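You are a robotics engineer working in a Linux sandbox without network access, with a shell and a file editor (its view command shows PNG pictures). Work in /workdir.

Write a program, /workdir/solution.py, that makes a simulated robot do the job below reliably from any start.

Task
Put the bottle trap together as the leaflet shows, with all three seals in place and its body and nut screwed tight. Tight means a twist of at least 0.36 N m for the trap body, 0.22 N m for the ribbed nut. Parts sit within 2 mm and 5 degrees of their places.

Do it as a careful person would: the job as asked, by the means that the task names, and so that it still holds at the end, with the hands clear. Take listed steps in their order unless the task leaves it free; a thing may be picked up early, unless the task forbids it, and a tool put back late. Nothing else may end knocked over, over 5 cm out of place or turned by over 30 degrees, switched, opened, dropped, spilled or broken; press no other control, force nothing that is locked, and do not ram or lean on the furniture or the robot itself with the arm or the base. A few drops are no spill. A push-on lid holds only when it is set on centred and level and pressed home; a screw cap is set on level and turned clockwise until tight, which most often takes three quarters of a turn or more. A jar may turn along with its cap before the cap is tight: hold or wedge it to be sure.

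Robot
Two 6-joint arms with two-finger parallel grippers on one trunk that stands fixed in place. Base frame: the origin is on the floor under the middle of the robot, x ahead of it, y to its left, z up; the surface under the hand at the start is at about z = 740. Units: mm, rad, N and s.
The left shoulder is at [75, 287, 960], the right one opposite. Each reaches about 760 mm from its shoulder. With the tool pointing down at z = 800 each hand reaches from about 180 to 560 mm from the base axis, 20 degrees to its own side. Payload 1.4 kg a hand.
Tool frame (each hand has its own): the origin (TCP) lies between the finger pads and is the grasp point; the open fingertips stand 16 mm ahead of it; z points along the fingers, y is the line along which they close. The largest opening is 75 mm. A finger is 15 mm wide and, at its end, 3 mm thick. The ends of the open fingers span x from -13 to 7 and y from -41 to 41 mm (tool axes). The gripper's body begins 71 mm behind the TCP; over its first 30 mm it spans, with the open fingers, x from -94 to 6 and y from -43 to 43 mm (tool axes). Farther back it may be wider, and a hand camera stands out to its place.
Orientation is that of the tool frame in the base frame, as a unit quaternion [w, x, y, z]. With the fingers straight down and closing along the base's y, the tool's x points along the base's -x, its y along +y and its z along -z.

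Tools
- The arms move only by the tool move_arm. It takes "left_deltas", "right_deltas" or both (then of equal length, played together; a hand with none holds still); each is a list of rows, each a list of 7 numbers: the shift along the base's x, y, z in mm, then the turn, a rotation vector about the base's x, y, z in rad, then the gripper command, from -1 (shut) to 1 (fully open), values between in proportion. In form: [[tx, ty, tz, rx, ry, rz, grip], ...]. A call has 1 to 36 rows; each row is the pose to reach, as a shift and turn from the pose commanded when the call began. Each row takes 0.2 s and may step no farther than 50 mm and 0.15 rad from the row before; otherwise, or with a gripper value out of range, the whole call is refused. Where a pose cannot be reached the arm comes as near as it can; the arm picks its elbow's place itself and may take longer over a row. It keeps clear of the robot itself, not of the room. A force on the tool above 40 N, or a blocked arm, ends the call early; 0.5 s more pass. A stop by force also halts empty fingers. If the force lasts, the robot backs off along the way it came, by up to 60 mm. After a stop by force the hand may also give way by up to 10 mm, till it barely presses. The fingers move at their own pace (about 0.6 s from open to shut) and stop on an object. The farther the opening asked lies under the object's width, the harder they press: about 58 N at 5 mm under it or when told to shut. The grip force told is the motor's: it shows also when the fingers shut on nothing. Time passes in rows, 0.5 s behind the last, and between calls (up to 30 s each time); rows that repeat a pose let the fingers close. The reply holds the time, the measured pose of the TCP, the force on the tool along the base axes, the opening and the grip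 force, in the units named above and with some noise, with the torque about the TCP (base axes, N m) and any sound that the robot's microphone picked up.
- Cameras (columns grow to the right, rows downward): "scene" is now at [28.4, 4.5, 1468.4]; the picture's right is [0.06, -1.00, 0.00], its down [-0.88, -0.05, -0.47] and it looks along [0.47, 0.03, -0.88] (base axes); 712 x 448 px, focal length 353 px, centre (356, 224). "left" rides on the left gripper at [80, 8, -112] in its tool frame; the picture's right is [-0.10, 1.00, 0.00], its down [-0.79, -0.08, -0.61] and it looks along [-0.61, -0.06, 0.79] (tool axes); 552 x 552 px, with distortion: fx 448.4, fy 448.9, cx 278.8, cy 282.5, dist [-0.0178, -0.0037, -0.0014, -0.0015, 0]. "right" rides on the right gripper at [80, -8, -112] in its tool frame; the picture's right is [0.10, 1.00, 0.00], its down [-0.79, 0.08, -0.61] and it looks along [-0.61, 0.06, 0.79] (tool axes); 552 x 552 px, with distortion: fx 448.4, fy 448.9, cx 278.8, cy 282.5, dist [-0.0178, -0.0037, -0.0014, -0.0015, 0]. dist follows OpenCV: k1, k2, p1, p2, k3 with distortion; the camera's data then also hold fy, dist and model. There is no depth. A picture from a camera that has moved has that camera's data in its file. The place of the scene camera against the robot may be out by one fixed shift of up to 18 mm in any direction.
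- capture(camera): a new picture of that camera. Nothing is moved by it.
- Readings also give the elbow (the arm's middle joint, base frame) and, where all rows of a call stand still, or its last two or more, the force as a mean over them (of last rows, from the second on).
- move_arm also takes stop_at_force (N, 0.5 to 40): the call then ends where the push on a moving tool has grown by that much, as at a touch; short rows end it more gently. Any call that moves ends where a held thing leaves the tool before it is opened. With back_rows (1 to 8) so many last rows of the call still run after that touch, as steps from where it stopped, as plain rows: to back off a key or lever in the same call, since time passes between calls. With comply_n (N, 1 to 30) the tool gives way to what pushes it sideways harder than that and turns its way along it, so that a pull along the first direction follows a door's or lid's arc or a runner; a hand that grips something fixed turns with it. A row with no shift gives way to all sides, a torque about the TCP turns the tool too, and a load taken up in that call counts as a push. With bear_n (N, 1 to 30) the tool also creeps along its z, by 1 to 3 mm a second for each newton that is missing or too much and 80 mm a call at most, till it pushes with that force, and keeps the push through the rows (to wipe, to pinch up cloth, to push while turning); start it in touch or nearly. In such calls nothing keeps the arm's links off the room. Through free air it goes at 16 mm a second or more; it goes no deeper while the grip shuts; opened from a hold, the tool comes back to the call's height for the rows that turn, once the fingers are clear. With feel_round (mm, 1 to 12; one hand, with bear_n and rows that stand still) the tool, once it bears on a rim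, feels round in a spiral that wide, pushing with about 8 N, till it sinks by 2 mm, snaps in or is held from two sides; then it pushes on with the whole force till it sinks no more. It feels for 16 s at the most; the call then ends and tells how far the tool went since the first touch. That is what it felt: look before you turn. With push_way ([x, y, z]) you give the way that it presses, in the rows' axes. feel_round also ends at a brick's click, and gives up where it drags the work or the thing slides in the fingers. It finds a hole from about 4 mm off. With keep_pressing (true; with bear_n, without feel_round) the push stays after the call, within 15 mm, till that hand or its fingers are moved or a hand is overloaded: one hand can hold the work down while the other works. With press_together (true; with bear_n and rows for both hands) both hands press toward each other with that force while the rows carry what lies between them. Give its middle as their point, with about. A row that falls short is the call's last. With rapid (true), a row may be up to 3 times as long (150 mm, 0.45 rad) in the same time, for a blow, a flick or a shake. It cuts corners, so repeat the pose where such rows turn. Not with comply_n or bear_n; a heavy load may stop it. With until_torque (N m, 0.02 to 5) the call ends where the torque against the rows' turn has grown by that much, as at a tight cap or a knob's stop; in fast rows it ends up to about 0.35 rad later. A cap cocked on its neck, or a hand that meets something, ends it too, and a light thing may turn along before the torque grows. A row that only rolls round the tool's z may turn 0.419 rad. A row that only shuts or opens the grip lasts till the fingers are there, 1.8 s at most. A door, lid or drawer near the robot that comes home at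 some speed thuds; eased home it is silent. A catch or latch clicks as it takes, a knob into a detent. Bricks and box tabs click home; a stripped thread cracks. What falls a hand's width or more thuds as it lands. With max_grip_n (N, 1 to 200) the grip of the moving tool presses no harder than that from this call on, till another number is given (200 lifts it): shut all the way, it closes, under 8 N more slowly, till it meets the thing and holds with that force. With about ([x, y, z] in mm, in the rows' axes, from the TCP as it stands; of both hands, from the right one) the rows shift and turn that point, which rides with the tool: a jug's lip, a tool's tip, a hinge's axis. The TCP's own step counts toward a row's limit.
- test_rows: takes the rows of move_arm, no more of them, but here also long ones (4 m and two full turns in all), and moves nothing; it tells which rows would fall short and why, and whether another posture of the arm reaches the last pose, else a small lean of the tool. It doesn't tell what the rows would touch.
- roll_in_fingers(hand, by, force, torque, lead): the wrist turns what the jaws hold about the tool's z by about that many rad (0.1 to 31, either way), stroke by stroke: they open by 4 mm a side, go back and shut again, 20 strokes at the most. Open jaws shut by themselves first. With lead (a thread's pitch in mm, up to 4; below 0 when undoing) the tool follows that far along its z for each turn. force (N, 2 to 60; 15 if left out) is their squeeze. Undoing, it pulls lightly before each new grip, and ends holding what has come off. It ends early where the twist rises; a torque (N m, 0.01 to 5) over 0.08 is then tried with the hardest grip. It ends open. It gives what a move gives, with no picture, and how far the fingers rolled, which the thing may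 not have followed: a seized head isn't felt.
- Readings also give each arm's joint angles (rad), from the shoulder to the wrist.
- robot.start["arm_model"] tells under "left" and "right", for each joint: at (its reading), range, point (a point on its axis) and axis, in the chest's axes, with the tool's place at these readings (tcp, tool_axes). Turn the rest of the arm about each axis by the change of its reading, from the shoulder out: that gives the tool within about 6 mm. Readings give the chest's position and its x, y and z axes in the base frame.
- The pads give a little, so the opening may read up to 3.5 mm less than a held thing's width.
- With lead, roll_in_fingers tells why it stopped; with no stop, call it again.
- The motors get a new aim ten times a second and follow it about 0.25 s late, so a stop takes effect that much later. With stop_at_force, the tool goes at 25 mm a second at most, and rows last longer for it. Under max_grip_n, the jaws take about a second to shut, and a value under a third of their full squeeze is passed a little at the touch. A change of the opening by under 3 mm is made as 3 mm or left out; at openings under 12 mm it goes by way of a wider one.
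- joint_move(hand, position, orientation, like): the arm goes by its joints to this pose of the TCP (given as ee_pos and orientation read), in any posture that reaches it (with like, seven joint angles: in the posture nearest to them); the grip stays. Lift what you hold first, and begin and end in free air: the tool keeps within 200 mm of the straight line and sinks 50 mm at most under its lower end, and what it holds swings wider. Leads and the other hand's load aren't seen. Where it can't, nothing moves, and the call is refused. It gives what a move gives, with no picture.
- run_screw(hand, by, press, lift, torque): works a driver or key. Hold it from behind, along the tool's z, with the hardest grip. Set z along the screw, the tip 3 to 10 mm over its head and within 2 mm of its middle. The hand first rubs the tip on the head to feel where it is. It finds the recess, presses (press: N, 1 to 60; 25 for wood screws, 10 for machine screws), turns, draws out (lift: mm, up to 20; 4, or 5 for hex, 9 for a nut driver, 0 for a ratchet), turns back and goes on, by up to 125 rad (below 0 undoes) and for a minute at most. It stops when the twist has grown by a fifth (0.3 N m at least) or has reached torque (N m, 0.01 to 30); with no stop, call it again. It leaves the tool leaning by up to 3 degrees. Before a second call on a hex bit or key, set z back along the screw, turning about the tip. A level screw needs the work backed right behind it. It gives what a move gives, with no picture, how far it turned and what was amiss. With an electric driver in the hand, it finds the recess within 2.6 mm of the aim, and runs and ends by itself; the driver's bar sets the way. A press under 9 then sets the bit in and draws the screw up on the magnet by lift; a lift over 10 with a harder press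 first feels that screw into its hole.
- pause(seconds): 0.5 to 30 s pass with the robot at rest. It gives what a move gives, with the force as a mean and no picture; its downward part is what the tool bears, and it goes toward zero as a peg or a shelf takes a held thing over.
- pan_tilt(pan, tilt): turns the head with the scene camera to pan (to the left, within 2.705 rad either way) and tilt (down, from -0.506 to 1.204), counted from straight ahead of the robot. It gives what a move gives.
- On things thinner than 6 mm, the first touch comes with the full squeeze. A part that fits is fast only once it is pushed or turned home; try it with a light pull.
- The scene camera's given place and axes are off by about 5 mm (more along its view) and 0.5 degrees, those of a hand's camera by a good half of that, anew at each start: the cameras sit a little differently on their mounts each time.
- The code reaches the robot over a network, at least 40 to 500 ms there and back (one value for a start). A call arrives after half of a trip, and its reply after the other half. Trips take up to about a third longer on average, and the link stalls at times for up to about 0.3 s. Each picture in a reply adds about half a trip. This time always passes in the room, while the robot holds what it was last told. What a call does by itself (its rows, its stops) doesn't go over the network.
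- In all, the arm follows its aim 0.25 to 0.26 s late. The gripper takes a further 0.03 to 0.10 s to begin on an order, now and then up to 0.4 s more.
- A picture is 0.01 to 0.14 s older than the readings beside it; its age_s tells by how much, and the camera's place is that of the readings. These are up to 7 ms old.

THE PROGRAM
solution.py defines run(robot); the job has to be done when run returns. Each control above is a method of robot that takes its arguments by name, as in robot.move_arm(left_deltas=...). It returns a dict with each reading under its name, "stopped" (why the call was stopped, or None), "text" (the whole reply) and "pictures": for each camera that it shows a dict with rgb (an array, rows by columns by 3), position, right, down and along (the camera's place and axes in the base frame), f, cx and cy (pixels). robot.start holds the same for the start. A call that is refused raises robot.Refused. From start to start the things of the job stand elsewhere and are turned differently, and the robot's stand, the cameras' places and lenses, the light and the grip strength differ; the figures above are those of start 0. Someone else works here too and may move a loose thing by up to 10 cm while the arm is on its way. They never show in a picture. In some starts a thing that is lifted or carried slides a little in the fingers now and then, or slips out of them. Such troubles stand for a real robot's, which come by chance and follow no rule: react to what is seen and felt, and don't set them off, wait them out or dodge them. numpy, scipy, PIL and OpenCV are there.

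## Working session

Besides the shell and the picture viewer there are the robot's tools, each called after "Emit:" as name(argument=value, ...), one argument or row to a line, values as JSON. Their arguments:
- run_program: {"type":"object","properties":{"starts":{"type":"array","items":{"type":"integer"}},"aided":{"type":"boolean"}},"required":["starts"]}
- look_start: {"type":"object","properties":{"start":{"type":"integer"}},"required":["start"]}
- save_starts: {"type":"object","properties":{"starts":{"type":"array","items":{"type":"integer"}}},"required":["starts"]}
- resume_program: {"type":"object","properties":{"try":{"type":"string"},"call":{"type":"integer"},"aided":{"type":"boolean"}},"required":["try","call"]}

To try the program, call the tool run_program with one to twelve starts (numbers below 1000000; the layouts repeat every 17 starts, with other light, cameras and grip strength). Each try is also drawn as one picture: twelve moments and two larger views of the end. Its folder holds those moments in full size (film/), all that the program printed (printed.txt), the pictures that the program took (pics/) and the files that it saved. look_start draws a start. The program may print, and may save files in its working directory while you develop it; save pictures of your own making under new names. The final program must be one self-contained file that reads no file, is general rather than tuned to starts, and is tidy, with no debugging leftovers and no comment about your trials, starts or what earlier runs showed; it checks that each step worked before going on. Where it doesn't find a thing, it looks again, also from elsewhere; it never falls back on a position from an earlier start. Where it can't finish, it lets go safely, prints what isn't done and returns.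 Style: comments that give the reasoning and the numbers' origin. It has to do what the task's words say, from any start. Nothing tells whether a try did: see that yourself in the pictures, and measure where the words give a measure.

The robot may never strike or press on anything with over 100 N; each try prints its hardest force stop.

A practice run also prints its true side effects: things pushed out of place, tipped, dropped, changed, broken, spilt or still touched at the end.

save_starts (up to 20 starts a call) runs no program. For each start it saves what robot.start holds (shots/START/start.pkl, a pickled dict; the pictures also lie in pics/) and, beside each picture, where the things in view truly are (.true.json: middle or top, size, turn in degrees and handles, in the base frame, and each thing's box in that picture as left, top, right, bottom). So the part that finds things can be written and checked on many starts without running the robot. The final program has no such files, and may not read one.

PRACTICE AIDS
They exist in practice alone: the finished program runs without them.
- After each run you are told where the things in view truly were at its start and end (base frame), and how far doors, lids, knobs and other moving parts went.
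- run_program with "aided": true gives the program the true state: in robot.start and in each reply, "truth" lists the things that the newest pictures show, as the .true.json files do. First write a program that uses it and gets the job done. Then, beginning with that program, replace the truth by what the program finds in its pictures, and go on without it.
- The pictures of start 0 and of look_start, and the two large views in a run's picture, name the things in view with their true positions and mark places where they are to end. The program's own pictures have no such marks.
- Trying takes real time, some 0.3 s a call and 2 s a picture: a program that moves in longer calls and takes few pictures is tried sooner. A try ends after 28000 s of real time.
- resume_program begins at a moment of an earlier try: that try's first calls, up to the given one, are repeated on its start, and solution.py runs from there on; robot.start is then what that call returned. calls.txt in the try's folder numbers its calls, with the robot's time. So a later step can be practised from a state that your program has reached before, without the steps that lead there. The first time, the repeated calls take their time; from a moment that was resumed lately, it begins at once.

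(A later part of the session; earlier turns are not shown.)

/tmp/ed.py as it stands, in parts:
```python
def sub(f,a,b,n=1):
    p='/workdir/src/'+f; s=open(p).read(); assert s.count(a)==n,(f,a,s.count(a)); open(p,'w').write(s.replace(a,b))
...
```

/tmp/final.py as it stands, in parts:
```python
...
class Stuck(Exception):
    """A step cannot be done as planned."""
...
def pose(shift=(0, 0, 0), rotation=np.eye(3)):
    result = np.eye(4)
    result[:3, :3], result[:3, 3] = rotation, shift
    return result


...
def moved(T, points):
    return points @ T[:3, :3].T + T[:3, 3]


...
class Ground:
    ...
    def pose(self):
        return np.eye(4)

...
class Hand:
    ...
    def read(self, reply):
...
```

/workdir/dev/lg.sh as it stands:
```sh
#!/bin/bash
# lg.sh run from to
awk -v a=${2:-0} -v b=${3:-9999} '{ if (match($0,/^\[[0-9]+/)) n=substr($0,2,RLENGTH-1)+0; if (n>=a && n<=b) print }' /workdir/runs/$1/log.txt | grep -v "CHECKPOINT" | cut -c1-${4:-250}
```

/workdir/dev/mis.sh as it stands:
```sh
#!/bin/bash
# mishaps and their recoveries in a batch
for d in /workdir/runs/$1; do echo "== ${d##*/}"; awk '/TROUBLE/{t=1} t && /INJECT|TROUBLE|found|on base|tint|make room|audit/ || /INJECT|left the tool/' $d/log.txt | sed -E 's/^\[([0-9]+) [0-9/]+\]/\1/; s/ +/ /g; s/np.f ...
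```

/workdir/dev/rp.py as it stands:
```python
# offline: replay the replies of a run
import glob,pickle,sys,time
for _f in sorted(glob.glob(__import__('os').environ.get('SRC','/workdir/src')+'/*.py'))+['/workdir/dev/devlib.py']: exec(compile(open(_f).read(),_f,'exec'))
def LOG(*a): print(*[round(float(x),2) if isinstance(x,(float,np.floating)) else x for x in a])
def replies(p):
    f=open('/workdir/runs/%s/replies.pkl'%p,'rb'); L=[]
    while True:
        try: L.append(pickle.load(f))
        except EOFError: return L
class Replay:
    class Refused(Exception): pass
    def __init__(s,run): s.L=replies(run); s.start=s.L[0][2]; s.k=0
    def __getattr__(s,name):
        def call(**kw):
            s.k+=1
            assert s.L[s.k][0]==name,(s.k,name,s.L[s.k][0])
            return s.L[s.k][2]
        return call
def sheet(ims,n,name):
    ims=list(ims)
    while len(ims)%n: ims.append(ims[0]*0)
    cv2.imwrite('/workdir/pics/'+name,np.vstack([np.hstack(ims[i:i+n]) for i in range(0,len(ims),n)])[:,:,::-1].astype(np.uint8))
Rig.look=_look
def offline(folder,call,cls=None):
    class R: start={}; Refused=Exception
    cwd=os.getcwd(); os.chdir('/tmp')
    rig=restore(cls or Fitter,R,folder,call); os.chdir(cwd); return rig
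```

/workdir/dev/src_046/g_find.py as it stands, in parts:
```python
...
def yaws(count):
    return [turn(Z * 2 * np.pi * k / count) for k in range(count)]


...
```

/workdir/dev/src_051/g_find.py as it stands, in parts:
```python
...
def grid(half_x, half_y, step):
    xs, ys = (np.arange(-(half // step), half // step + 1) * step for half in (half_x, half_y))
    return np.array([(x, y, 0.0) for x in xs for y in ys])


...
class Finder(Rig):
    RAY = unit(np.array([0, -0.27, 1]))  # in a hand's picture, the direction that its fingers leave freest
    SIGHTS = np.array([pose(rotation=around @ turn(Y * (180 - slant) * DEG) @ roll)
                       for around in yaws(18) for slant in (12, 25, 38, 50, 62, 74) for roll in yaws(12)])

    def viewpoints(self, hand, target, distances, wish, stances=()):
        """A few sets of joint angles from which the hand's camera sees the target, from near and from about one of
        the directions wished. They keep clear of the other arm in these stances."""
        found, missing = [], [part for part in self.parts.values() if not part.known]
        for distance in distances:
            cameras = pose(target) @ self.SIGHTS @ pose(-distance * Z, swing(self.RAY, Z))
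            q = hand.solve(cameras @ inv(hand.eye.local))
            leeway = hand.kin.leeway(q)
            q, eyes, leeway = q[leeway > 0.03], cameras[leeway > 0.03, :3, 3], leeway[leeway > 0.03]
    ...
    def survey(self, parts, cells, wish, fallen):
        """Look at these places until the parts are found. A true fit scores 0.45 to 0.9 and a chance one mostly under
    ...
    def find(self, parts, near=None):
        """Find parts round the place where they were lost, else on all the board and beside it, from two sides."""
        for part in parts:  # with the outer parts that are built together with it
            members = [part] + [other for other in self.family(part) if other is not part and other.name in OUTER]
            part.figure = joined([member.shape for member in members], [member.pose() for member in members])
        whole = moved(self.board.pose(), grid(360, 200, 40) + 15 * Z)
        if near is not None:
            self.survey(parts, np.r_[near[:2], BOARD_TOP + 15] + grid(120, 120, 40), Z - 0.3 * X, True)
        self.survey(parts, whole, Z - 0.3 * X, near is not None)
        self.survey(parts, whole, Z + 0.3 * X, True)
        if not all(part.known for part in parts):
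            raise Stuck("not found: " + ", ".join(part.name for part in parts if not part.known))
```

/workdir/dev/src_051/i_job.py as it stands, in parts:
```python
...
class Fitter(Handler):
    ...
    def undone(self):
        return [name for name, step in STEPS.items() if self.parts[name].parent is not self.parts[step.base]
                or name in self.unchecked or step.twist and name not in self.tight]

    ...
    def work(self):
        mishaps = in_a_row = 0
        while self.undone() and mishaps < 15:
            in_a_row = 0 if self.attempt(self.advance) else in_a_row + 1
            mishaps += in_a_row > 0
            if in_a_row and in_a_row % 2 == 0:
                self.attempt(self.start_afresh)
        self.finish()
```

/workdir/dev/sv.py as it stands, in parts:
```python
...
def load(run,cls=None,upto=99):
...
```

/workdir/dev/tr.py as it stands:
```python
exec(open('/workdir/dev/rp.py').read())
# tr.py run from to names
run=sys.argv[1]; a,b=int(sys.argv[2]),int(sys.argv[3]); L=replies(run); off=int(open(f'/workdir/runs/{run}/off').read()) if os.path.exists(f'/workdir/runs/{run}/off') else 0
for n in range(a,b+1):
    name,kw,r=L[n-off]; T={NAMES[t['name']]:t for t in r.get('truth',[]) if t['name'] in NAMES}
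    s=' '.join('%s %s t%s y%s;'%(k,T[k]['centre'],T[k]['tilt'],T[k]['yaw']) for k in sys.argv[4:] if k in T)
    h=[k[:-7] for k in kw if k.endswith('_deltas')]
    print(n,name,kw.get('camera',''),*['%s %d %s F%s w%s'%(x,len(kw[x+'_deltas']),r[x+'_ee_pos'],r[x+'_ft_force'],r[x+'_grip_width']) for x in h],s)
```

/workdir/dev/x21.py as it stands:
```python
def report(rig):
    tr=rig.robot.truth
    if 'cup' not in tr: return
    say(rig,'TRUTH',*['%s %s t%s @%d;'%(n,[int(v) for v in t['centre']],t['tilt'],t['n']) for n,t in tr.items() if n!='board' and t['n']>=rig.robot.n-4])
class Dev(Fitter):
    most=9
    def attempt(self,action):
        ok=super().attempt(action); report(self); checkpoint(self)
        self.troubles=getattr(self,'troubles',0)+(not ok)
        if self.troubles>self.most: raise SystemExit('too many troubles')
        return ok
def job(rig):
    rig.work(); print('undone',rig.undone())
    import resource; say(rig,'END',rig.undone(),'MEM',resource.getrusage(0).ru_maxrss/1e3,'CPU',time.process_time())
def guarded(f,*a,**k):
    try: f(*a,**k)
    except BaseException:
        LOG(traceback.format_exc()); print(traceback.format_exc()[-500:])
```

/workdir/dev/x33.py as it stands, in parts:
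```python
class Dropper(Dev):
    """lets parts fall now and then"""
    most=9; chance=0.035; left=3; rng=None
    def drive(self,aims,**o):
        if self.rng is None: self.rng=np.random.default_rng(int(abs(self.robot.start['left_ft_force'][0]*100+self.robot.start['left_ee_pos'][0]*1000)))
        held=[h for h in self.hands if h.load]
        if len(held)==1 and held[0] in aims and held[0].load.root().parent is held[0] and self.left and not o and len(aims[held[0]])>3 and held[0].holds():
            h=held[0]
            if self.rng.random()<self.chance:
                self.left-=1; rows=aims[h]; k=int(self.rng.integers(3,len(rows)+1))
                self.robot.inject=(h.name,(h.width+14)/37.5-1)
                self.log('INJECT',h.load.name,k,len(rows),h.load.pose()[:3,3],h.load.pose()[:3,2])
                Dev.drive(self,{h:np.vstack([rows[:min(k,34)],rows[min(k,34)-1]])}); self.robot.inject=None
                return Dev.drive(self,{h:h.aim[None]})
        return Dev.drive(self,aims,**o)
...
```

Emit:
run_program(
  starts=[144,146,147,148,149,150,151,152,158],
  aided=true,
)

```text
start 144: the program ran to its end; ended at 832 s after 387 calls; force stops 0; side effects: none; picture: runs/051_start144/film.png
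truly, at the start (base frame, mm): trap cup middle [406.0, 152.0, 777.0], turned -68.0 degrees; cup seal middle [284.0, 5.0, 761.0], turned -90.0 degrees; dip tube middle [212.0, -100.0, 798.0], turned 176.0 degrees; cone washer middle [284.0, -215.0, 763.0], turned -90.0 degrees; inlet pipe middle [206.0, -242.0, 791.0], turned -5.0 degrees; flat washer middle [284.0, -305.0, 761.0], turned -90.0 degrees; trap body middle [471.0, -53.0, 775.0], turned -118.0 degrees; ribbed nut middle [418.0, -184.0, 759.0], turned 122.0 degrees; trap parts board middle [334.0, -110.0, 752.0], turned -90.0 degrees; trap leaflet middle [649.0, -115.0, 873.0], turned -91.0 degrees
truly, at the end (base frame, mm): trap cup middle [313.0, -57.0, 777.0], turned 161.0 degrees; cup seal middle [314.0, -57.0, 794.0], turned -86.0 degrees; inlet pipe middle [314.0, -58.0, 906.0], turned -47.0 degrees; flat washer middle [314.0, -58.0, 944.0], turned -132.0 degrees; trap body middle [325.0, -63.0, 836.0], turned -27.0 degrees; ribbed nut middle [313.0, -57.0, 875.0], turned 86.0 degrees; trap parts board middle [334.0, -110.0, 752.0], turned -90.0 degrees; red tape gun middle [340.0, 644.0, 769.0], turned 10.0 degrees
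undone []

start 146: the program ran to its end; ended at 1952 s after 876 calls; force stops 0; side effects: trap cone on the floor; picture: runs/051_start146/film.png
truly, at the start (base frame, mm): trap cup middle [413.0, -181.0, 774.0], turned 49.0 degrees; cup seal middle [321.0, 223.0, 761.0], turned -86.0 degrees; dip tube middle [307.0, 104.0, 798.0], turned 127.0 degrees; cone washer middle [337.0, 4.0, 763.0], turned -86.0 degrees; inlet pipe middle [483.0, 144.0, 791.0], turned 12.0 degrees; flat washer middle [344.0, -86.0, 761.0], turned -86.0 degrees; trap body middle [453.0, 325.0, 776.0], turned -171.0 degrees; ribbed nut middle [385.0, 89.0, 759.0], turned -100.0 degrees; trap parts board middle [379.0, 112.0, 752.0], turned -86.0 degrees
truly, at the end (base frame, mm): trap cup middle [408.0, -36.0, 777.0], turned -58.0 degrees; dip tube middle [408.0, -37.0, 825.0], turned 107.0 degrees; inlet pipe middle [424.0, 168.0, 791.0], turned 12.0 degrees; flat washer middle [344.0, -86.0, 761.0], turned -86.0 degrees; trap body middle [411.0, -24.0, 836.0], turned 75.0 degrees; ribbed nut middle [385.0, 89.0, 759.0], turned -100.0 degrees; trap parts board middle [379.0, 112.0, 752.0], turned -86.0 degrees; trap leaflet middle [735.0, 127.0, 873.0], turned -93.0 degrees
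Mishap: a part slipped out of the fingers
Mishap: not found: cone
Mishap: not found: cone
Mishap: not found: cone
Mishap: not found: cone
Mishap: not found: cone
Mishap: not found: cone
Mishap: not found: cone
Mishap: not found: cone
Mishap: not found: cone
ry: f(*a,**k)
         ~^^^^^^^^
  File "solution.py", line 2510, in job
    rig.work(); print('undone',rig.undone())
    ~~~~~~~~^^
  File "solution.py", line 2404, in work
    in_a_row = 0 if self.attempt(self.advance) else in_a_row + 1
                    ~~~~~~~~~~~~^^^^^^^^^^^^^^
  File "solution.py", line 2507, in attempt
    if self.troubles>self.most: raise SystemExit('too many troubles')
                                ^^^^^^^^^^^^^^^^^^^^^^^^^^^^^^^^^^^^^
SystemExit: too many troubles

start 147: the program ran to its end; ended at 793 s after 410 calls; force stops 0; side effects: none; picture: runs/051_start147/film.png
truly, at the start (base frame, mm): trap cup middle [558.0, 137.0, 777.0], turned -15.0 degrees; cup seal middle [439.0, 232.0, 761.0], turned -93.0 degrees; dip tube middle [587.0, 60.0, 798.0], turned 87.0 degrees; cone washer middle [425.0, 12.0, 763.0], turned -93.0 degrees; inlet pipe middle [358.0, -146.0, 791.0], turned 59.0 degrees; flat washer middle [420.0, -78.0, 761.0], turned -93.0 degrees; trap body middle [332.0, 168.0, 772.0], turned 82.0 degrees; ribbed nut middle [350.0, 262.0, 758.0], turned 106.0 degrees; trap parts board middle [481.0, 114.0, 752.0], turned -93.0 degrees
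truly, at the end (base frame, mm): trap cup middle [449.0, 115.0, 777.0], turned 55.0 degrees; cone washer middle [449.0, 115.0, 877.0], turned 167.0 degrees; inlet pipe middle [449.0, 115.0, 906.0], turned 86.0 degrees; flat washer middle [449.0, 116.0, 944.0], turned -52.0 degrees; trap body middle [437.0, 121.0, 836.0], turned 154.0 degrees; ribbed nut middle [449.0, 115.0, 875.0], turned 128.0 degrees; trap parts board middle [481.0, 114.0, 752.0], turned -93.0 degrees
Mishap: the nut is not where it was
undone []

start 148: the program ran to its end; ended at 746 s after 426 calls; force stops 0; side effects: none; picture: runs/051_start148/film.png
truly, at the start (base frame, mm): trap cup middle [539.0, 19.0, 777.0], turned 159.0 degrees; cup seal middle [387.0, 121.0, 761.0], turned -82.0 degrees; dip tube middle [553.0, 124.0, 798.0], turned 149.0 degrees; cone washer middle [419.0, -97.0, 763.0], turned -82.0 degrees; inlet pipe middle [371.0, -262.0, 791.0], turned -132.0 degrees; trap body middle [389.0, 241.0, 776.0], turned -178.0 degrees; ribbed nut middle [338.0, -115.0, 759.0], turned -141.0 degrees; trap parts board middle [454.0, 14.0, 752.0], turned -82.0 degrees
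truly, at the end (base frame, mm): trap cup middle [372.0, 14.0, 777.0], turned -7.0 degrees; cup seal middle [372.0, 13.0, 794.0], turned 137.0 degrees; inlet pipe middle [371.0, 13.0, 906.0], turned -48.0 degrees; flat washer middle [372.0, 12.0, 944.0], turned -130.0 degrees; trap body middle [360.0, 8.0, 836.0], turned -156.0 degrees; ribbed nut middle [372.0, 14.0, 875.0], turned 121.0 degrees; trap parts board middle [454.0, 14.0, 752.0], turned -82.0 degrees
undone []

start 149: the program ran to its end; ended at 802 s after 347 calls; force stops 0; side effects: none; picture: runs/051_start149/film.png
truly, at the start (base frame, mm): trap cup middle [397.0, 102.0, 777.0], turned -68.0 degrees; cup seal middle [403.0, 213.0, 761.0], turned -92.0 degrees; dip tube middle [543.0, 111.0, 798.0], turned 164.0 degrees; cone washer middle [396.0, -7.0, 763.0], turned -92.0 degrees; inlet pipe middle [576.0, -29.0, 791.0], turned 153.0 degrees; flat washer middle [393.0, -97.0, 761.0], turned -92.0 degrees; trap body middle [564.0, 287.0, 776.0], turned -40.0 degrees; ribbed nut middle [496.0, 45.0, 759.0], turned 168.0 degrees; trap parts board middle [450.0, 96.0, 752.0], turned -92.0 degrees
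truly, at the end (base frame, mm): trap cup middle [457.0, 67.0, 777.0], turned -10.0 degrees; cup seal middle [456.0, 68.0, 794.0], turned 127.0 degrees; cone washer middle [457.0, 66.0, 877.0], turned 87.0 degrees; inlet pipe middle [457.0, 67.0, 906.0], turned 176.0 degrees; flat washer middle [457.0, 67.0, 944.0], turned -50.0 degrees; trap body middle [470.0, 70.0, 836.0], turned 14.0 degrees; ribbed nut middle [457.0, 67.0, 875.0], turned 158.0 degrees; trap parts board middle [450.0, 96.0, 752.0], turned -92.0 degrees
undone []

start 150: the program ran to its end; ended at 762 s after 417 calls; force stops 0; side effects: none; picture: runs/051_start150/film.png
truly, at the start (base frame, mm): trap cup middle [301.0, -126.0, 774.0], turned 145.0 degrees; cup seal middle [386.0, 103.0, 761.0], turned -87.0 degrees; dip tube middle [363.0, -33.0, 798.0], turned -173.0 degrees; cone washer middle [398.0, -117.0, 763.0], turned -87.0 degrees; inlet pipe middle [473.0, -186.0, 791.0], turned 53.0 degrees; flat washer middle [403.0, -207.0, 761.0], turned -87.0 degrees; trap body middle [466.0, 90.0, 776.0], turned 87.0 degrees; ribbed nut middle [578.0, -43.0, 759.0], turned 107.0 degrees; trap parts board middle [442.0, -10.0, 752.0], turned -87.0 degrees
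truly, at the end (base frame, mm): trap cup middle [417.0, 29.0, 777.0], turned -138.0 degrees; cup seal middle [417.0, 29.0, 794.0], turned -85.0 degrees; inlet pipe middle [417.0, 29.0, 906.0], turned 101.0 degrees; flat washer middle [416.0, 29.0, 944.0], turned -129.0 degrees; trap body middle [427.0, 38.0, 836.0], turned 40.0 degrees; ribbed nut middle [417.0, 29.0, 875.0], turned -48.0 degrees; trap parts board middle [442.0, -10.0, 752.0], turned -87.0 degrees
Mishap: a part slipped out of the fingers
undone []

start 151: the program ran to its end; ended at 1045 s after 523 calls; force stops 0; side effects: none; picture: runs/051_start151/film.png
truly, at the start (base frame, mm): trap cup middle [470.0, 127.0, 773.0], turned 26.0 degrees; cup seal middle [270.0, 102.0, 761.0], turned -83.0 degrees; dip tube middle [219.0, -170.0, 798.0], turned 56.0 degrees; cone washer middle [297.0, -116.0, 763.0], turned -83.0 degrees; inlet pipe middle [231.0, -11.0, 791.0], turned 176.0 degrees; flat washer middle [307.0, -206.0, 761.0], turned -83.0 degrees; trap body middle [358.0, 136.0, 776.0], turned 11.0 degrees; ribbed nut middle [394.0, -17.0, 759.0], turned 131.0 degrees; trap parts board middle [334.0, -6.0, 752.0], turned -83.0 degrees; trap leaflet middle [672.0, -4.0, 873.0], turned -104.0 degrees
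truly, at the end (base frame, mm): trap cup middle [353.0, 0.0, 777.0], turned 75.0 degrees; inlet pipe middle [353.0, 0.0, 906.0], turned -125.0 degrees; flat washer middle [353.0, 0.0, 944.0], turned -138.0 degrees; trap body middle [359.0, 12.0, 836.0], turned 65.0 degrees; ribbed nut middle [353.0, 0.0, 875.0], turned 100.0 degrees; trap parts board middle [334.0, -6.0, 752.0], turned -83.0 degrees
Mishap: a part slipped out of the fingers
Mishap: a part slipped out of the fingers
undone []

start 152: the program ran to its end; ended at 852 s after 395 calls; force stops 0; side effects: none; picture: runs/051_start152/film.png
truly, at the start (base frame, mm): trap cup middle [474.0, 20.0, 777.0], turned 103.0 degrees; cup seal middle [295.0, 118.0, 761.0], turned -91.0 degrees; dip tube middle [360.0, -88.0, 798.0], turned -110.0 degrees; cone washer middle [293.0, -102.0, 763.0], turned -91.0 degrees; inlet pipe middle [235.0, -35.0, 791.0], turned -116.0 degrees; flat washer middle [292.0, -192.0, 761.0], turned -91.0 degrees; trap body middle [390.0, 253.0, 776.0], turned -122.0 degrees; ribbed nut middle [201.0, -241.0, 758.0], turned 129.0 degrees; trap parts board middle [344.0, 2.0, 752.0], turned -91.0 degrees; trap leaflet middle [654.0, 122.0, 873.0], turned -85.0 degrees
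truly, at the end (base frame, mm): trap cup middle [374.0, 23.0, 777.0], turned 141.0 degrees; cup seal middle [373.0, 23.0, 794.0], turned 73.0 degrees; cone washer middle [373.0, 23.0, 877.0], turned 22.0 degrees; inlet pipe middle [373.0, 23.0, 906.0], turned 171.0 degrees; flat washer middle [373.0, 23.0, 944.0], turned -137.0 degrees; trap body middle [385.0, 15.0, 836.0], turned -35.0 degrees; ribbed nut middle [374.0, 23.0, 875.0], turned 108.0 degrees; trap parts board middle [344.0, 2.0, 752.0], turned -91.0 degrees
Mishap: the cup is not where it was
undone []

start 158: the program ran to its end; ended at 806 s after 415 calls; force stops 0; side effects: none; picture: runs/051_start158/film.png
truly, at the start (base frame, mm): trap cup middle [516.0, -108.0, 777.0], turned 129.0 degrees; cup seal middle [356.0, 74.0, 761.0], turned -87.0 degrees; dip tube middle [473.0, 304.0, 757.0], turned 3.0 degrees; cone washer middle [366.0, -146.0, 763.0], turned -87.0 degrees; inlet pipe middle [322.0, -50.0, 791.0], turned 99.0 degrees; flat washer middle [370.0, -235.0, 761.0], turned -87.0 degrees; trap body middle [480.0, 129.0, 777.0], turned -89.0 degrees; ribbed nut middle [510.0, -272.0, 759.0], turned -132.0 degrees; trap parts board middle [411.0, -38.0, 752.0], turned -87.0 degrees
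truly, at the end (base frame, mm): trap cup middle [425.0, 33.0, 777.0], turned 13.0 degrees; cup seal middle [426.0, 33.0, 794.0], turned -153.0 degrees; inlet pipe middle [425.0, 34.0, 906.0], turned 117.0 degrees; flat washer middle [425.0, 33.0, 944.0], turned -120.0 degrees; trap body middle [438.0, 29.0, 836.0], turned -16.0 degrees; ribbed nut middle [425.0, 33.0, 875.0], turned -51.0 degrees; trap parts board middle [411.0, -38.0, 752.0], turned -87.0 degrees
undone []
```

```bash
cd /workdir; dev/mis.sh '051_*' 150 8; n=$(grep -m1 TROUBLE runs/051_start146/log.txt | sed -E 's/^\[([0-9]+).*/\1/'); dev/lg.sh 051_start146 $((n-12)) $((n+3)) 260; python dev/tr.py 051_start146 $((n-6)) $((n+2)) cone body
```

```text
== 051_start144
== 051_start146
 TEXT 225 ['heard: thud', 'stopped in row 7 (right hand): the held thing left the tool; the commanded pose is now the measured one']
225 TROUBLE ('a part slipped out of the fingers')
233 on base cone [0.15, 0.17, 0.19, 0.21, 0.22, 0.24, 0.25, 0.25] [ 0. -0. -0.1] [10.3 -6. ]
300 TROUBLE ('not found: cone')
307 on base cone [0.18, 0.22, 0.23, 0.23, 0.23, 0.24, 0.26, 0.26] [ 0. -0. -0.1] [ 0. -33.7]
374 TROUBLE ('not found: cone')
381 on base cone [0.16, 0.18, 0.21, 0.21, 0.21, 0.22, 0.23, 0.24] [ 0. -0. -0.1] [ 0. -11.9]
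444 TROUBLE ('not found: cone')
== 051_start147
256 TROUBLE ('the nut is not where it was')
261 found nut 0.6 [-174.2 -186.4 -2.6] [-0.2 -0.2 10. ] 
== 051_start148
== 051_start149
== 051_start150
 TEXT 119 ['stopped in row 9 (left hand): the held thing left the tool; the commanded pose is now the measured one']
119 TROUBLE ('a part slipped out of the fingers')
127 found body 0.61 [-223.5 -29.2 94.9] [-0.1 0. 10. ] []
== 051_start151
 TEXT 161 ['stopped in row 10 (right hand): the held thing left the tool; the commanded pose is now the measured one']
161 TROUBLE ('a part slipped out of the fingers')
180 found body 0.66 [178.4 27.2 28.8] [-2.4 -9.7 0. ] []
 TEXT 305 ['stopped in row 5 (left hand): the held thing left the tool; the commanded pose is now the measured one']
305 TROUBLE ('a part slipped out of the fingers')
312 found cone 0.93 [110. -47.6 12.5] [ 0. -0.1 10. ] []
== 051_start152
38 TROUBLE ('the cup is not where it was')
44 found cup 0.68 [-44.4 41.2 23.4] [-0. 0.1 10. ] 
== 051_start158
[214 502/875] looks [('body', [0.69, 0.63])]
[214 502/875] seat tube 0.57 [0.9 1.6 5.3] [4.3 3.5]
[214 502/875] TRUTH cup [408, -36, 777] t0 @214; seal [408, -37, 794] t0 @214; tube [408, -37, 825] t0 @214; cone [337, 3, 763] t0 @214; pipe [424, 168, 791] t0 @214; washer [344, -86, 761] t0 @214; body [411, -24, 836] t0 @214; nut [385, 89, 759] t0 @214;
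[214 502/876] plan cone 1.0 right tilt 15.0
[217 511/883] close in cone 0.89
[219 515/888] close in cone 0.89
[222 523/896] clasp cone 5.1 19.5
[224 525/902] held cone [-0.1  0.   0.8 -6.   1.  -0. ]
[224 525/902] carry cone 1.0
   TEXT 225 ['heard: thud', 'stopped in row 7 (right hand): the held thing left the tool; the commanded pose is now the measured one']
[225 529/908] TROUBLE Stuck('a part slipped out of the fingers') False
[225 529/908] TRUTH cup [408, -36, 777] t0 @225; seal [408, -37, 794] t0 @225; tube [408, -37, 825] t0 @225; cone [27, -232, 73] t71 @225; pipe [424, 168, 791] t0 @225; washer [344, -86, 761] t0 @225; body [411, -24, 836] t0 @225; nut [385, 89, 759] t0 @225;
219 capture right cone [337.0, 3.0, 763.0] t0 y-86.0; body [411.0, -24.0, 836.0] t0 y75.0;
220 move_arm  right 4 [316.7, 24.0, 786.5] F[0.4, -0.4, 0.6] w19.8 cone [337.0, 3.0, 763.0] t0 y-86.0; body [411.0, -24.0, 836.0] t0 y75.0;
221 move_arm  right 4 [318.1, 24.2, 785.7] F[0.3, -1.8, 0.8] w19.8 cone [337.0, 3.0, 763.0] t0 y-86.0; body [411.0, -24.0, 836.0] t0 y75.0;
222 move_arm  right 1 [318.7, 26.1, 785.7] F[-1.0, -1.1, 1.6] w5.1 cone [337.0, 6.0, 764.0] t6 y-84.0; body [411.0, -24.0, 836.0] t0 y75.0;
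223 move_arm  right 5 [317.6, 24.2, 809.4] F[0.1, 1.4, -0.4] w5.1 cone [336.0, 4.0, 787.0] t7 y-84.0; body [411.0, -24.0, 836.0] t0 y75.0;
224 capture right cone [336.0, 4.0, 787.0] t7 y-84.0; body [411.0, -24.0, 836.0] t0 y75.0;
225 move_arm  right 8 [387.1, -12.3, 941.9] F[-0.5, -0.1, -0.8] w0.0 cone [27.0, -232.0, 73.0] t71 y-152.0; body [411.0, -24.0, 836.0] t0 y75.0;
226 pause  cone [-194.0, -484.0, 4.0] t180 y128.0; body [411.0, -24.0, 836.0] t0 y75.0;
227 move_arm  right 1 [387.0, -12.1, 941.9] F[-0.2, 0.5, 0.2] w20.1 cone [-194.0, -484.0, 4.0] t180 y128.0; body [411.0, -24.0, 836.0] t0 y75.0;
```

```bash
cd /workdir && for d in runs/0{2,3,4,5}*_start*; do [ -f $d/log.txt ] || continue; awk -v d=${d##*/} '/INJECT/{inj=1} / clasp /{c=$0; inj=0} / held /{h=$0} /TEXT.*left the tool/{t=$0} /TROUBLE.*slipped/{ if(!inj){ sub(/^\[/,"",c); split(c,a," "); sub(/^\[/,"",$0); split($0,b," "); print d, a[4], "w="a[5], "f="a[6], "clasp@"a[1], "slip@"b[1], (b[1]-a[1]) } }' $d/log.txt; done; ls -d runs/0{2,3,4,5}*_start* | wc -l
```

```text
028_start12 cup w=59.1 f=17.2 clasp@27 slip@30 3
028_start2 cup w=59.1 f=16.8 clasp@53 slip@56 3
041_start111 cup w=54.0 f=53.1 clasp@124 slip@126 2
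041_start115 body w=43.4 f=54.0 clasp@48 slip@52 4
044_start105 seal w=3.1 f=20.9 clasp@59 slip@66 7
044_start105 tube w=31.0 f=29.1 clasp@192 slip@193 1
044_start105 tube w=36.1 f=28.0 clasp@224 slip@227 3
044_start105 tube w=34.4 f=29.7 clasp@241 slip@251 10
044_start124 tube w=36.2 f=26.9 clasp@180 slip@184 4
046_start128 cup w=58.9 f=15.3 clasp@36 slip@39 3
046_start129 body w=43.2 f=60.2 clasp@142 slip@146 4
046_start134 seal w=3.4 f=22.6 clasp@78 slip@79 1
050_start141 nut w=52.6 f=58.0 clasp@429 slip@433 4
051_start146 cone w=5.1 f=19.5 clasp@222 slip@225 3
051_start150 body w=43.7 f=57.7 clasp@111 slip@119 8
051_start151 body w=43.5 f=56.9 clasp@152 slip@161 9
051_start151 cone w=6.2 f=38.3 clasp@304 slip@305 1
125
```

```bash
cd /workdir && cat > /tmp/e5.py <<'EOF'
exec(open('/tmp/ed.py').read())
sub('g_find.py','''        self.survey(parts, whole, Z + 0.3 * X, True)
''','''        self.survey(parts, whole, Z + 0.3 * X, True)
        if near is not None:  # it may have rolled a long way
            cells = moved(self.board.pose(), grid(520, 320, 40) + 15 * Z)
            beyond = np.linalg.norm(cells[:, None] - whole, axis=2).min(axis=1) > 1
            self.survey(parts, cells[beyond & (cells[:, 0] < 680)], Z, True)  # the arms reach no farther ahead
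''')
sub('g_find.py','''            raise Stuck("not found: "''','''            self.vain_searches += 1
            raise Stuck("not found: "''')
sub('g_find.py','''                       for around in yaws(18) for slant in (12, 25, 38, 50, 62, 74) for roll in yaws(12)])
''','''                       for around in yaws(18) for slant in (12, 25, 38, 50, 62, 74) for roll in yaws(12)])
    vain_searches = 0
''')
sub('i_job.py','while self.undone() and mishaps < 15:','while self.undone() and mishaps < 15 and self.vain_searches < 3:')
EOF
python /tmp/e5.py; python - <<'EOF'
s=open('/workdir/dev/x33.py').read()
s=s.replace("most=9; chance=0.035; left=3","most=10; chance=0.007; left=2")
s=s.replace("if self.rng.random()<self.chance:","if self.rng.random()<self.chance*len(aims[h])*(1.6 if len(aims[h])>6 else 0.3)*(2 if h.load.name in('cone','washer','nut','pipe','tube') else 0.7):")
s=s.replace("        self.troubles=","        self.troubles=")
open('/workdir/dev/x33.py','w').write(s)
s=open('/workdir/dev/x21.py').read()
s=s.replace("if self.troubles>self.most:","if self.troubles>self.most or self.vain_searches>1:")
open('/workdir/dev/x21.py','w').write(s)
EOF
dev/mk.sh dev/x21.py dev/x33.py; cp -r src dev/src_052
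```

```text
(no output)
```

Emit:
run_program(
  starts=[153,154,155,156,157,159,160,161],
  aided=true,
)

```text
start 153: the program ran to its end; ended at 802 s after 449 calls; force stops 0; side effects: none; picture: runs/052_start153/film.png
truly, at the start (base frame, mm): trap cup middle [447.0, -210.0, 777.0], turned -107.0 degrees; cup seal middle [374.0, 176.0, 761.0], turned -85.0 degrees; dip tube middle [522.0, 172.0, 798.0], turned 132.0 degrees; cone washer middle [394.0, -44.0, 763.0], turned -85.0 degrees; inlet pipe middle [275.0, -123.0, 760.0], turned -79.0 degrees; flat washer middle [403.0, -133.0, 761.0], turned -85.0 degrees; trap body middle [364.0, 268.0, 776.0], turned 84.0 degrees; ribbed nut middle [590.0, -41.0, 757.0], turned -166.0 degrees; trap parts board middle [434.0, 66.0, 752.0], turned -85.0 degrees
truly, at the end (base frame, mm): trap cup middle [358.0, 19.0, 777.0], turned 63.0 degrees; cup seal middle [358.0, 18.0, 794.0], turned 40.0 degrees; inlet pipe middle [358.0, 20.0, 906.0], turned 17.0 degrees; flat washer middle [358.0, 19.0, 944.0], turned -129.0 degrees; trap body middle [354.0, 6.0, 836.0], turned -103.0 degrees; ribbed nut middle [358.0, 19.0, 875.0], turned -152.0 degrees; trap parts board middle [434.0, 66.0, 752.0], turned -85.0 degrees
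Mishap: a part slipped out of the fingers
Mishap: a part slipped out of the fingers
undone []

start 154: the program ran to its end; ended at 900 s after 439 calls; force stops 0; side effects: none; picture: runs/052_start154/film.png
truly, at the start (base frame, mm): trap cup middle [474.0, -28.0, 777.0], turned -57.0 degrees; cup seal middle [283.0, 84.0, 761.0], turned -84.0 degrees; dip tube middle [234.0, -38.0, 798.0], turned 170.0 degrees; cone washer middle [307.0, -134.0, 763.0], turned -84.0 degrees; inlet pipe middle [436.0, -249.0, 791.0], turned -157.0 degrees; flat washer middle [317.0, -224.0, 761.0], turned -84.0 degrees; trap body middle [404.0, 124.0, 779.0], turned -63.0 degrees; ribbed nut middle [264.0, -293.0, 759.0], turned 14.0 degrees; trap parts board middle [345.0, -24.0, 752.0], turned -84.0 degrees; trap leaflet middle [673.0, -15.0, 873.0], turned -83.0 degrees
truly, at the end (base frame, mm): trap cup middle [260.0, 15.0, 777.0], turned 51.0 degrees; cone washer middle [260.0, 16.0, 877.0], turned -46.0 degrees; inlet pipe middle [260.0, 16.0, 906.0], turned -102.0 degrees; flat washer middle [260.0, 16.0, 944.0], turned -149.0 degrees; trap body middle [248.0, 20.0, 836.0], turned 157.0 degrees; ribbed nut middle [260.0, 15.0, 875.0], turned -43.0 degrees; trap parts board middle [345.0, -24.0, 752.0], turned -84.0 degrees; red tape gun middle [340.0, 694.0, 769.0], turned 10.0 degrees
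Mishap: a part slipped out of the fingers
undone []

start 155: the program ran to its end; ended at 971 s after 454 calls; force stops 0; side effects: none; picture: runs/052_start155/film.png
truly, at the start (base frame, mm): trap cup middle [295.0, 143.0, 777.0], turned -113.0 degrees; cup seal middle [317.0, 254.0, 761.0], turned -96.0 degrees; dip tube middle [405.0, 174.0, 798.0], turned 169.0 degrees; cone washer middle [294.0, 35.0, 763.0], turned -96.0 degrees; inlet pipe middle [392.0, -138.0, 791.0], turned 28.0 degrees; flat washer middle [285.0, -54.0, 761.0], turned -96.0 degrees; trap body middle [491.0, 130.0, 773.0], turned -67.0 degrees; ribbed nut middle [370.0, 330.0, 759.0], turned -31.0 degrees; trap parts board middle [355.0, 135.0, 752.0], turned -96.0 degrees; trap leaflet middle [683.0, 97.0, 873.0], turned -83.0 degrees
truly, at the end (base frame, mm): trap cup middle [406.0, -23.0, 777.0], turned -136.0 degrees; cup seal middle [407.0, -22.0, 794.0], turned -159.0 degrees; cone washer middle [406.0, -24.0, 877.0], turned 150.0 degrees; inlet pipe middle [406.0, -23.0, 906.0], turned 42.0 degrees; flat washer middle [406.0, -23.0, 944.0], turned -51.0 degrees; trap body middle [402.0, -36.0, 836.0], turned -109.0 degrees; ribbed nut middle [406.0, -23.0, 875.0], turned -91.0 degrees; trap parts board middle [355.0, 135.0, 752.0], turned -96.0 degrees
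Mishap: a part slipped out of the fingers
Mishap: a part slipped out of the fingers
undone []

start 156: the program ran to its end; ended at 853 s after 455 calls; force stops 0; side effects: none; picture: runs/052_start156/film.png
truly, at the start (base frame, mm): trap cup middle [441.0, 15.0, 777.0], turned 102.0 degrees; cup seal middle [346.0, 175.0, 761.0], turned -90.0 degrees; dip tube middle [580.0, 266.0, 757.0], turned -88.0 degrees; cone washer middle [346.0, -45.0, 763.0], turned -90.0 degrees; inlet pipe middle [204.0, -35.0, 755.0], turned 90.0 degrees; flat washer middle [346.0, -135.0, 761.0], turned -90.0 degrees; trap body middle [544.0, 108.0, 773.0], turned -18.0 degrees; ribbed nut middle [529.0, 15.0, 759.0], turned 58.0 degrees; trap parts board middle [396.0, 60.0, 752.0], turned -90.0 degrees; trap leaflet middle [717.0, 108.0, 873.0], turned -94.0 degrees
truly, at the end (base frame, mm): trap cup middle [394.0, 33.0, 777.0], turned 173.0 degrees; cone washer middle [394.0, 33.0, 877.0], turned -33.0 degrees; inlet pipe middle [394.0, 33.0, 906.0], turned 134.0 degrees; flat washer middle [394.0, 34.0, 944.0], turned -54.0 degrees; trap body middle [399.0, 46.0, 836.0], turned 71.0 degrees; ribbed nut middle [394.0, 33.0, 875.0], turned 125.0 degrees; trap parts board middle [396.0, 60.0, 752.0], turned -90.0 degrees
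Mishap: the cup is not where it was
Mishap: the cup is not where it was
undone []

start 157: the program ran to its end; ended at 419 s after 199 calls; force stops 0; side effects: none; picture: runs/052_start157/film.png
truly, at the start (base frame, mm): trap cup middle [513.0, 58.0, 777.0], turned -72.0 degrees; cup seal middle [410.0, 199.0, 761.0], turned -94.0 degrees; dip tube middle [583.0, 277.0, 798.0], turned -157.0 degrees; cone washer middle [394.0, -21.0, 763.0], turned -94.0 degrees; inlet pipe middle [360.0, 66.0, 791.0], turned -160.0 degrees; flat washer middle [387.0, -110.0, 761.0], turned -94.0 degrees; trap body middle [391.0, 322.0, 776.0], turned 107.0 degrees; ribbed nut middle [316.0, -46.0, 759.0], turned 156.0 degrees; trap parts board middle [451.0, 81.0, 752.0], turned -94.0 degrees
truly, at the end (base frame, mm): trap cup middle [430.0, 104.0, 780.0], turned 89.0 degrees; cup seal middle [410.0, 105.0, 780.0], turned -84.0 degrees; cone washer middle [394.0, -21.0, 763.0], turned -94.0 degrees; inlet pipe middle [307.0, 70.0, 765.0], turned -88.0 degrees; flat washer middle [387.0, -110.0, 761.0], turned -94.0 degrees; trap body middle [364.0, 91.0, 778.0], turned -90.0 degrees; ribbed nut middle [316.0, -46.0, 759.0], turned 156.0 degrees; trap parts board middle [451.0, 81.0, 752.0], turned -94.0 degrees; trap leaflet middle [746.0, -41.0, 873.0], turned -95.0 degrees
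Mishap: a part slipped out of the fingers
Mishap: a part slipped out of the fingers
Mishap: the body is not where it was
Mishap: no hand can take the body to its place
Mishap: no hand can take the body to its place
Mishap: no hand can take the body to its place
Mishap: no hand can take the body to its place
Mishap: no hand can take the body to its place
Mishap: no hand can take the body to its place
Mishap: no hand can take the body to its place
Mishap: no hand can take the body to its place
n.py", line 2516, in job
    rig.work(); print('undone',rig.undone())
    ~~~~~~~~^^
  File "solution.py", line 2410, in work
    in_a_row = 0 if self.attempt(self.advance) else in_a_row + 1
                    ~~~~~~~~~~~~^^^^^^^^^^^^^^
  File "solution.py", line 2513, in attempt
    if self.troubles>self.most or self.vain_searches>1: raise SystemExit('too many troubles')
                                                        ^^^^^^^^^^^^^^^^^^^^^^^^^^^^^^^^^^^^^
SystemExit: too many troubles

start 159: the program ran to its end; ended at 884 s after 489 calls; force stops 0; side effects: none; picture: runs/052_start159/film.png
truly, at the start (base frame, mm): trap cup middle [468.0, 1.0, 777.0], turned 92.0 degrees; cup seal middle [404.0, 85.0, 761.0], turned -93.0 degrees; dip tube middle [518.0, -247.0, 798.0], turned -139.0 degrees; cone washer middle [394.0, -134.0, 763.0], turned -93.0 degrees; inlet pipe middle [323.0, -19.0, 791.0], turned -172.0 degrees; flat washer middle [390.0, -224.0, 761.0], turned -93.0 degrees; trap body middle [538.0, 268.0, 770.0], turned 147.0 degrees; ribbed nut middle [592.0, 1.0, 758.0], turned -165.0 degrees; trap parts board middle [449.0, -32.0, 752.0], turned -93.0 degrees
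truly, at the end (base frame, mm): trap cup middle [420.0, 22.0, 777.0], turned -69.0 degrees; cup seal middle [421.0, 22.0, 794.0], turned 125.0 degrees; inlet pipe middle [420.0, 22.0, 906.0], turned -145.0 degrees; flat washer middle [420.0, 22.0, 944.0], turned -121.0 degrees; trap body middle [415.0, 10.0, 836.0], turned -110.0 degrees; ribbed nut middle [420.0, 22.0, 875.0], turned -178.0 degrees; trap parts board middle [449.0, -32.0, 752.0], turned -93.0 degrees
Mishap: a part slipped out of the fingers
Mishap: a part slipped out of the fingers
undone []

start 160: the program ran to its end; ended at 1107 s after 538 calls; force stops 0; side effects: none; picture: runs/052_start160/film.png
truly, at the start (base frame, mm): trap cup middle [548.0, 113.0, 774.0], turned -171.0 degrees; cup seal middle [349.0, 75.0, 761.0], turned -92.0 degrees; dip tube middle [208.0, -95.0, 755.0], turned -81.0 degrees; cone washer middle [342.0, -145.0, 763.0], turned -92.0 degrees; inlet pipe middle [444.0, 9.0, 791.0], turned 50.0 degrees; flat washer middle [339.0, -235.0, 761.0], turned -92.0 degrees; trap body middle [471.0, 225.0, 775.0], turned 20.0 degrees; ribbed nut middle [535.0, -88.0, 758.0], turned -38.0 degrees; trap parts board middle [395.0, -42.0, 752.0], turned -92.0 degrees
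truly, at the end (base frame, mm): inlet pipe middle [323.0, 15.0, 906.0], turned 45.0 degrees; flat washer middle [323.0, 14.0, 944.0], turned -147.0 degrees; trap body middle [311.0, 13.0, 836.0], turned -177.0 degrees; ribbed nut middle [324.0, 14.0, 875.0], turned 12.0 degrees; trap parts board middle [395.0, -42.0, 752.0], turned -92.0 degrees
Mishap: a part slipped out of the fingers
Mishap: a part slipped out of the fingers
Mishap: a part slipped out of the fingers
Mishap: a part slipped out of the fingers
undone []

start 161: the program ran to its end; ended at 599 s after 287 calls; force stops 0; side effects: none; picture: runs/052_start161/film.png
truly, at the start (base frame, mm): trap cup middle [406.0, 152.0, 777.0], turned -68.0 degrees; cup seal middle [284.0, 5.0, 761.0], turned -90.0 degrees; dip tube middle [212.0, -100.0, 798.0], turned 176.0 degrees; cone washer middle [284.0, -215.0, 763.0], turned -90.0 degrees; inlet pipe middle [206.0, -242.0, 791.0], turned -5.0 degrees; flat washer middle [284.0, -305.0, 761.0], turned -90.0 degrees; trap body middle [471.0, -53.0, 775.0], turned -118.0 degrees; ribbed nut middle [418.0, -184.0, 759.0], turned 122.0 degrees; trap parts board middle [334.0, -110.0, 752.0], turned -90.0 degrees; trap leaflet middle [649.0, -115.0, 873.0], turned -91.0 degrees
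truly, at the end (base frame, mm): trap cup middle [263.0, 72.0, 777.0], turned -85.0 degrees; cup seal middle [262.0, 73.0, 794.0], turned 30.0 degrees; dip tube middle [262.0, 72.0, 825.0], turned 122.0 degrees; cone washer middle [263.0, 73.0, 877.0], turned 136.0 degrees; inlet pipe middle [206.0, -242.0, 791.0], turned -5.0 degrees; flat washer middle [284.0, -305.0, 761.0], turned -90.0 degrees; trap body middle [266.0, 60.0, 836.0], turned -74.0 degrees; ribbed nut middle [366.0, 55.0, 759.0], turned -100.0 degrees; trap parts board middle [334.0, -110.0, 752.0], turned -90.0 degrees; trap leaflet middle [650.0, -115.0, 873.0], turned -91.0 degrees
Mishap: a part slipped out of the fingers
Mishap: a part slipped out of the fingers
Mishap: no hand can take the nut to its place
Mishap: no hand can take the nut to its place
Mishap: no hand can take the nut to its place
Mishap: no hand can take the nut to its place
Mishap: no hand can take the nut to its place
Mishap: no hand can take the nut to its place
Mishap: no hand can take the nut to its place
Mishap: no hand can take the nut to its place
Mishap: no hand can take the nut to its place
n.py", line 2516, in job
    rig.work(); print('undone',rig.undone())
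    ~~~~~~~~^^
  File "solution.py", line 2410, in work
    in_a_row = 0 if self.attempt(self.advance) else in_a_row + 1
                    ~~~~~~~~~~~~^^^^^^^^^^^^^^
  File "solution.py", line 2513, in attempt
    if self.troubles>self.most or self.vain_searches>1: raise SystemExit('too many troubles')
                                                        ^^^^^^^^^^^^^^^^^^^^^^^^^^^^^^^^^^^^^
SystemExit: too many troubles
```

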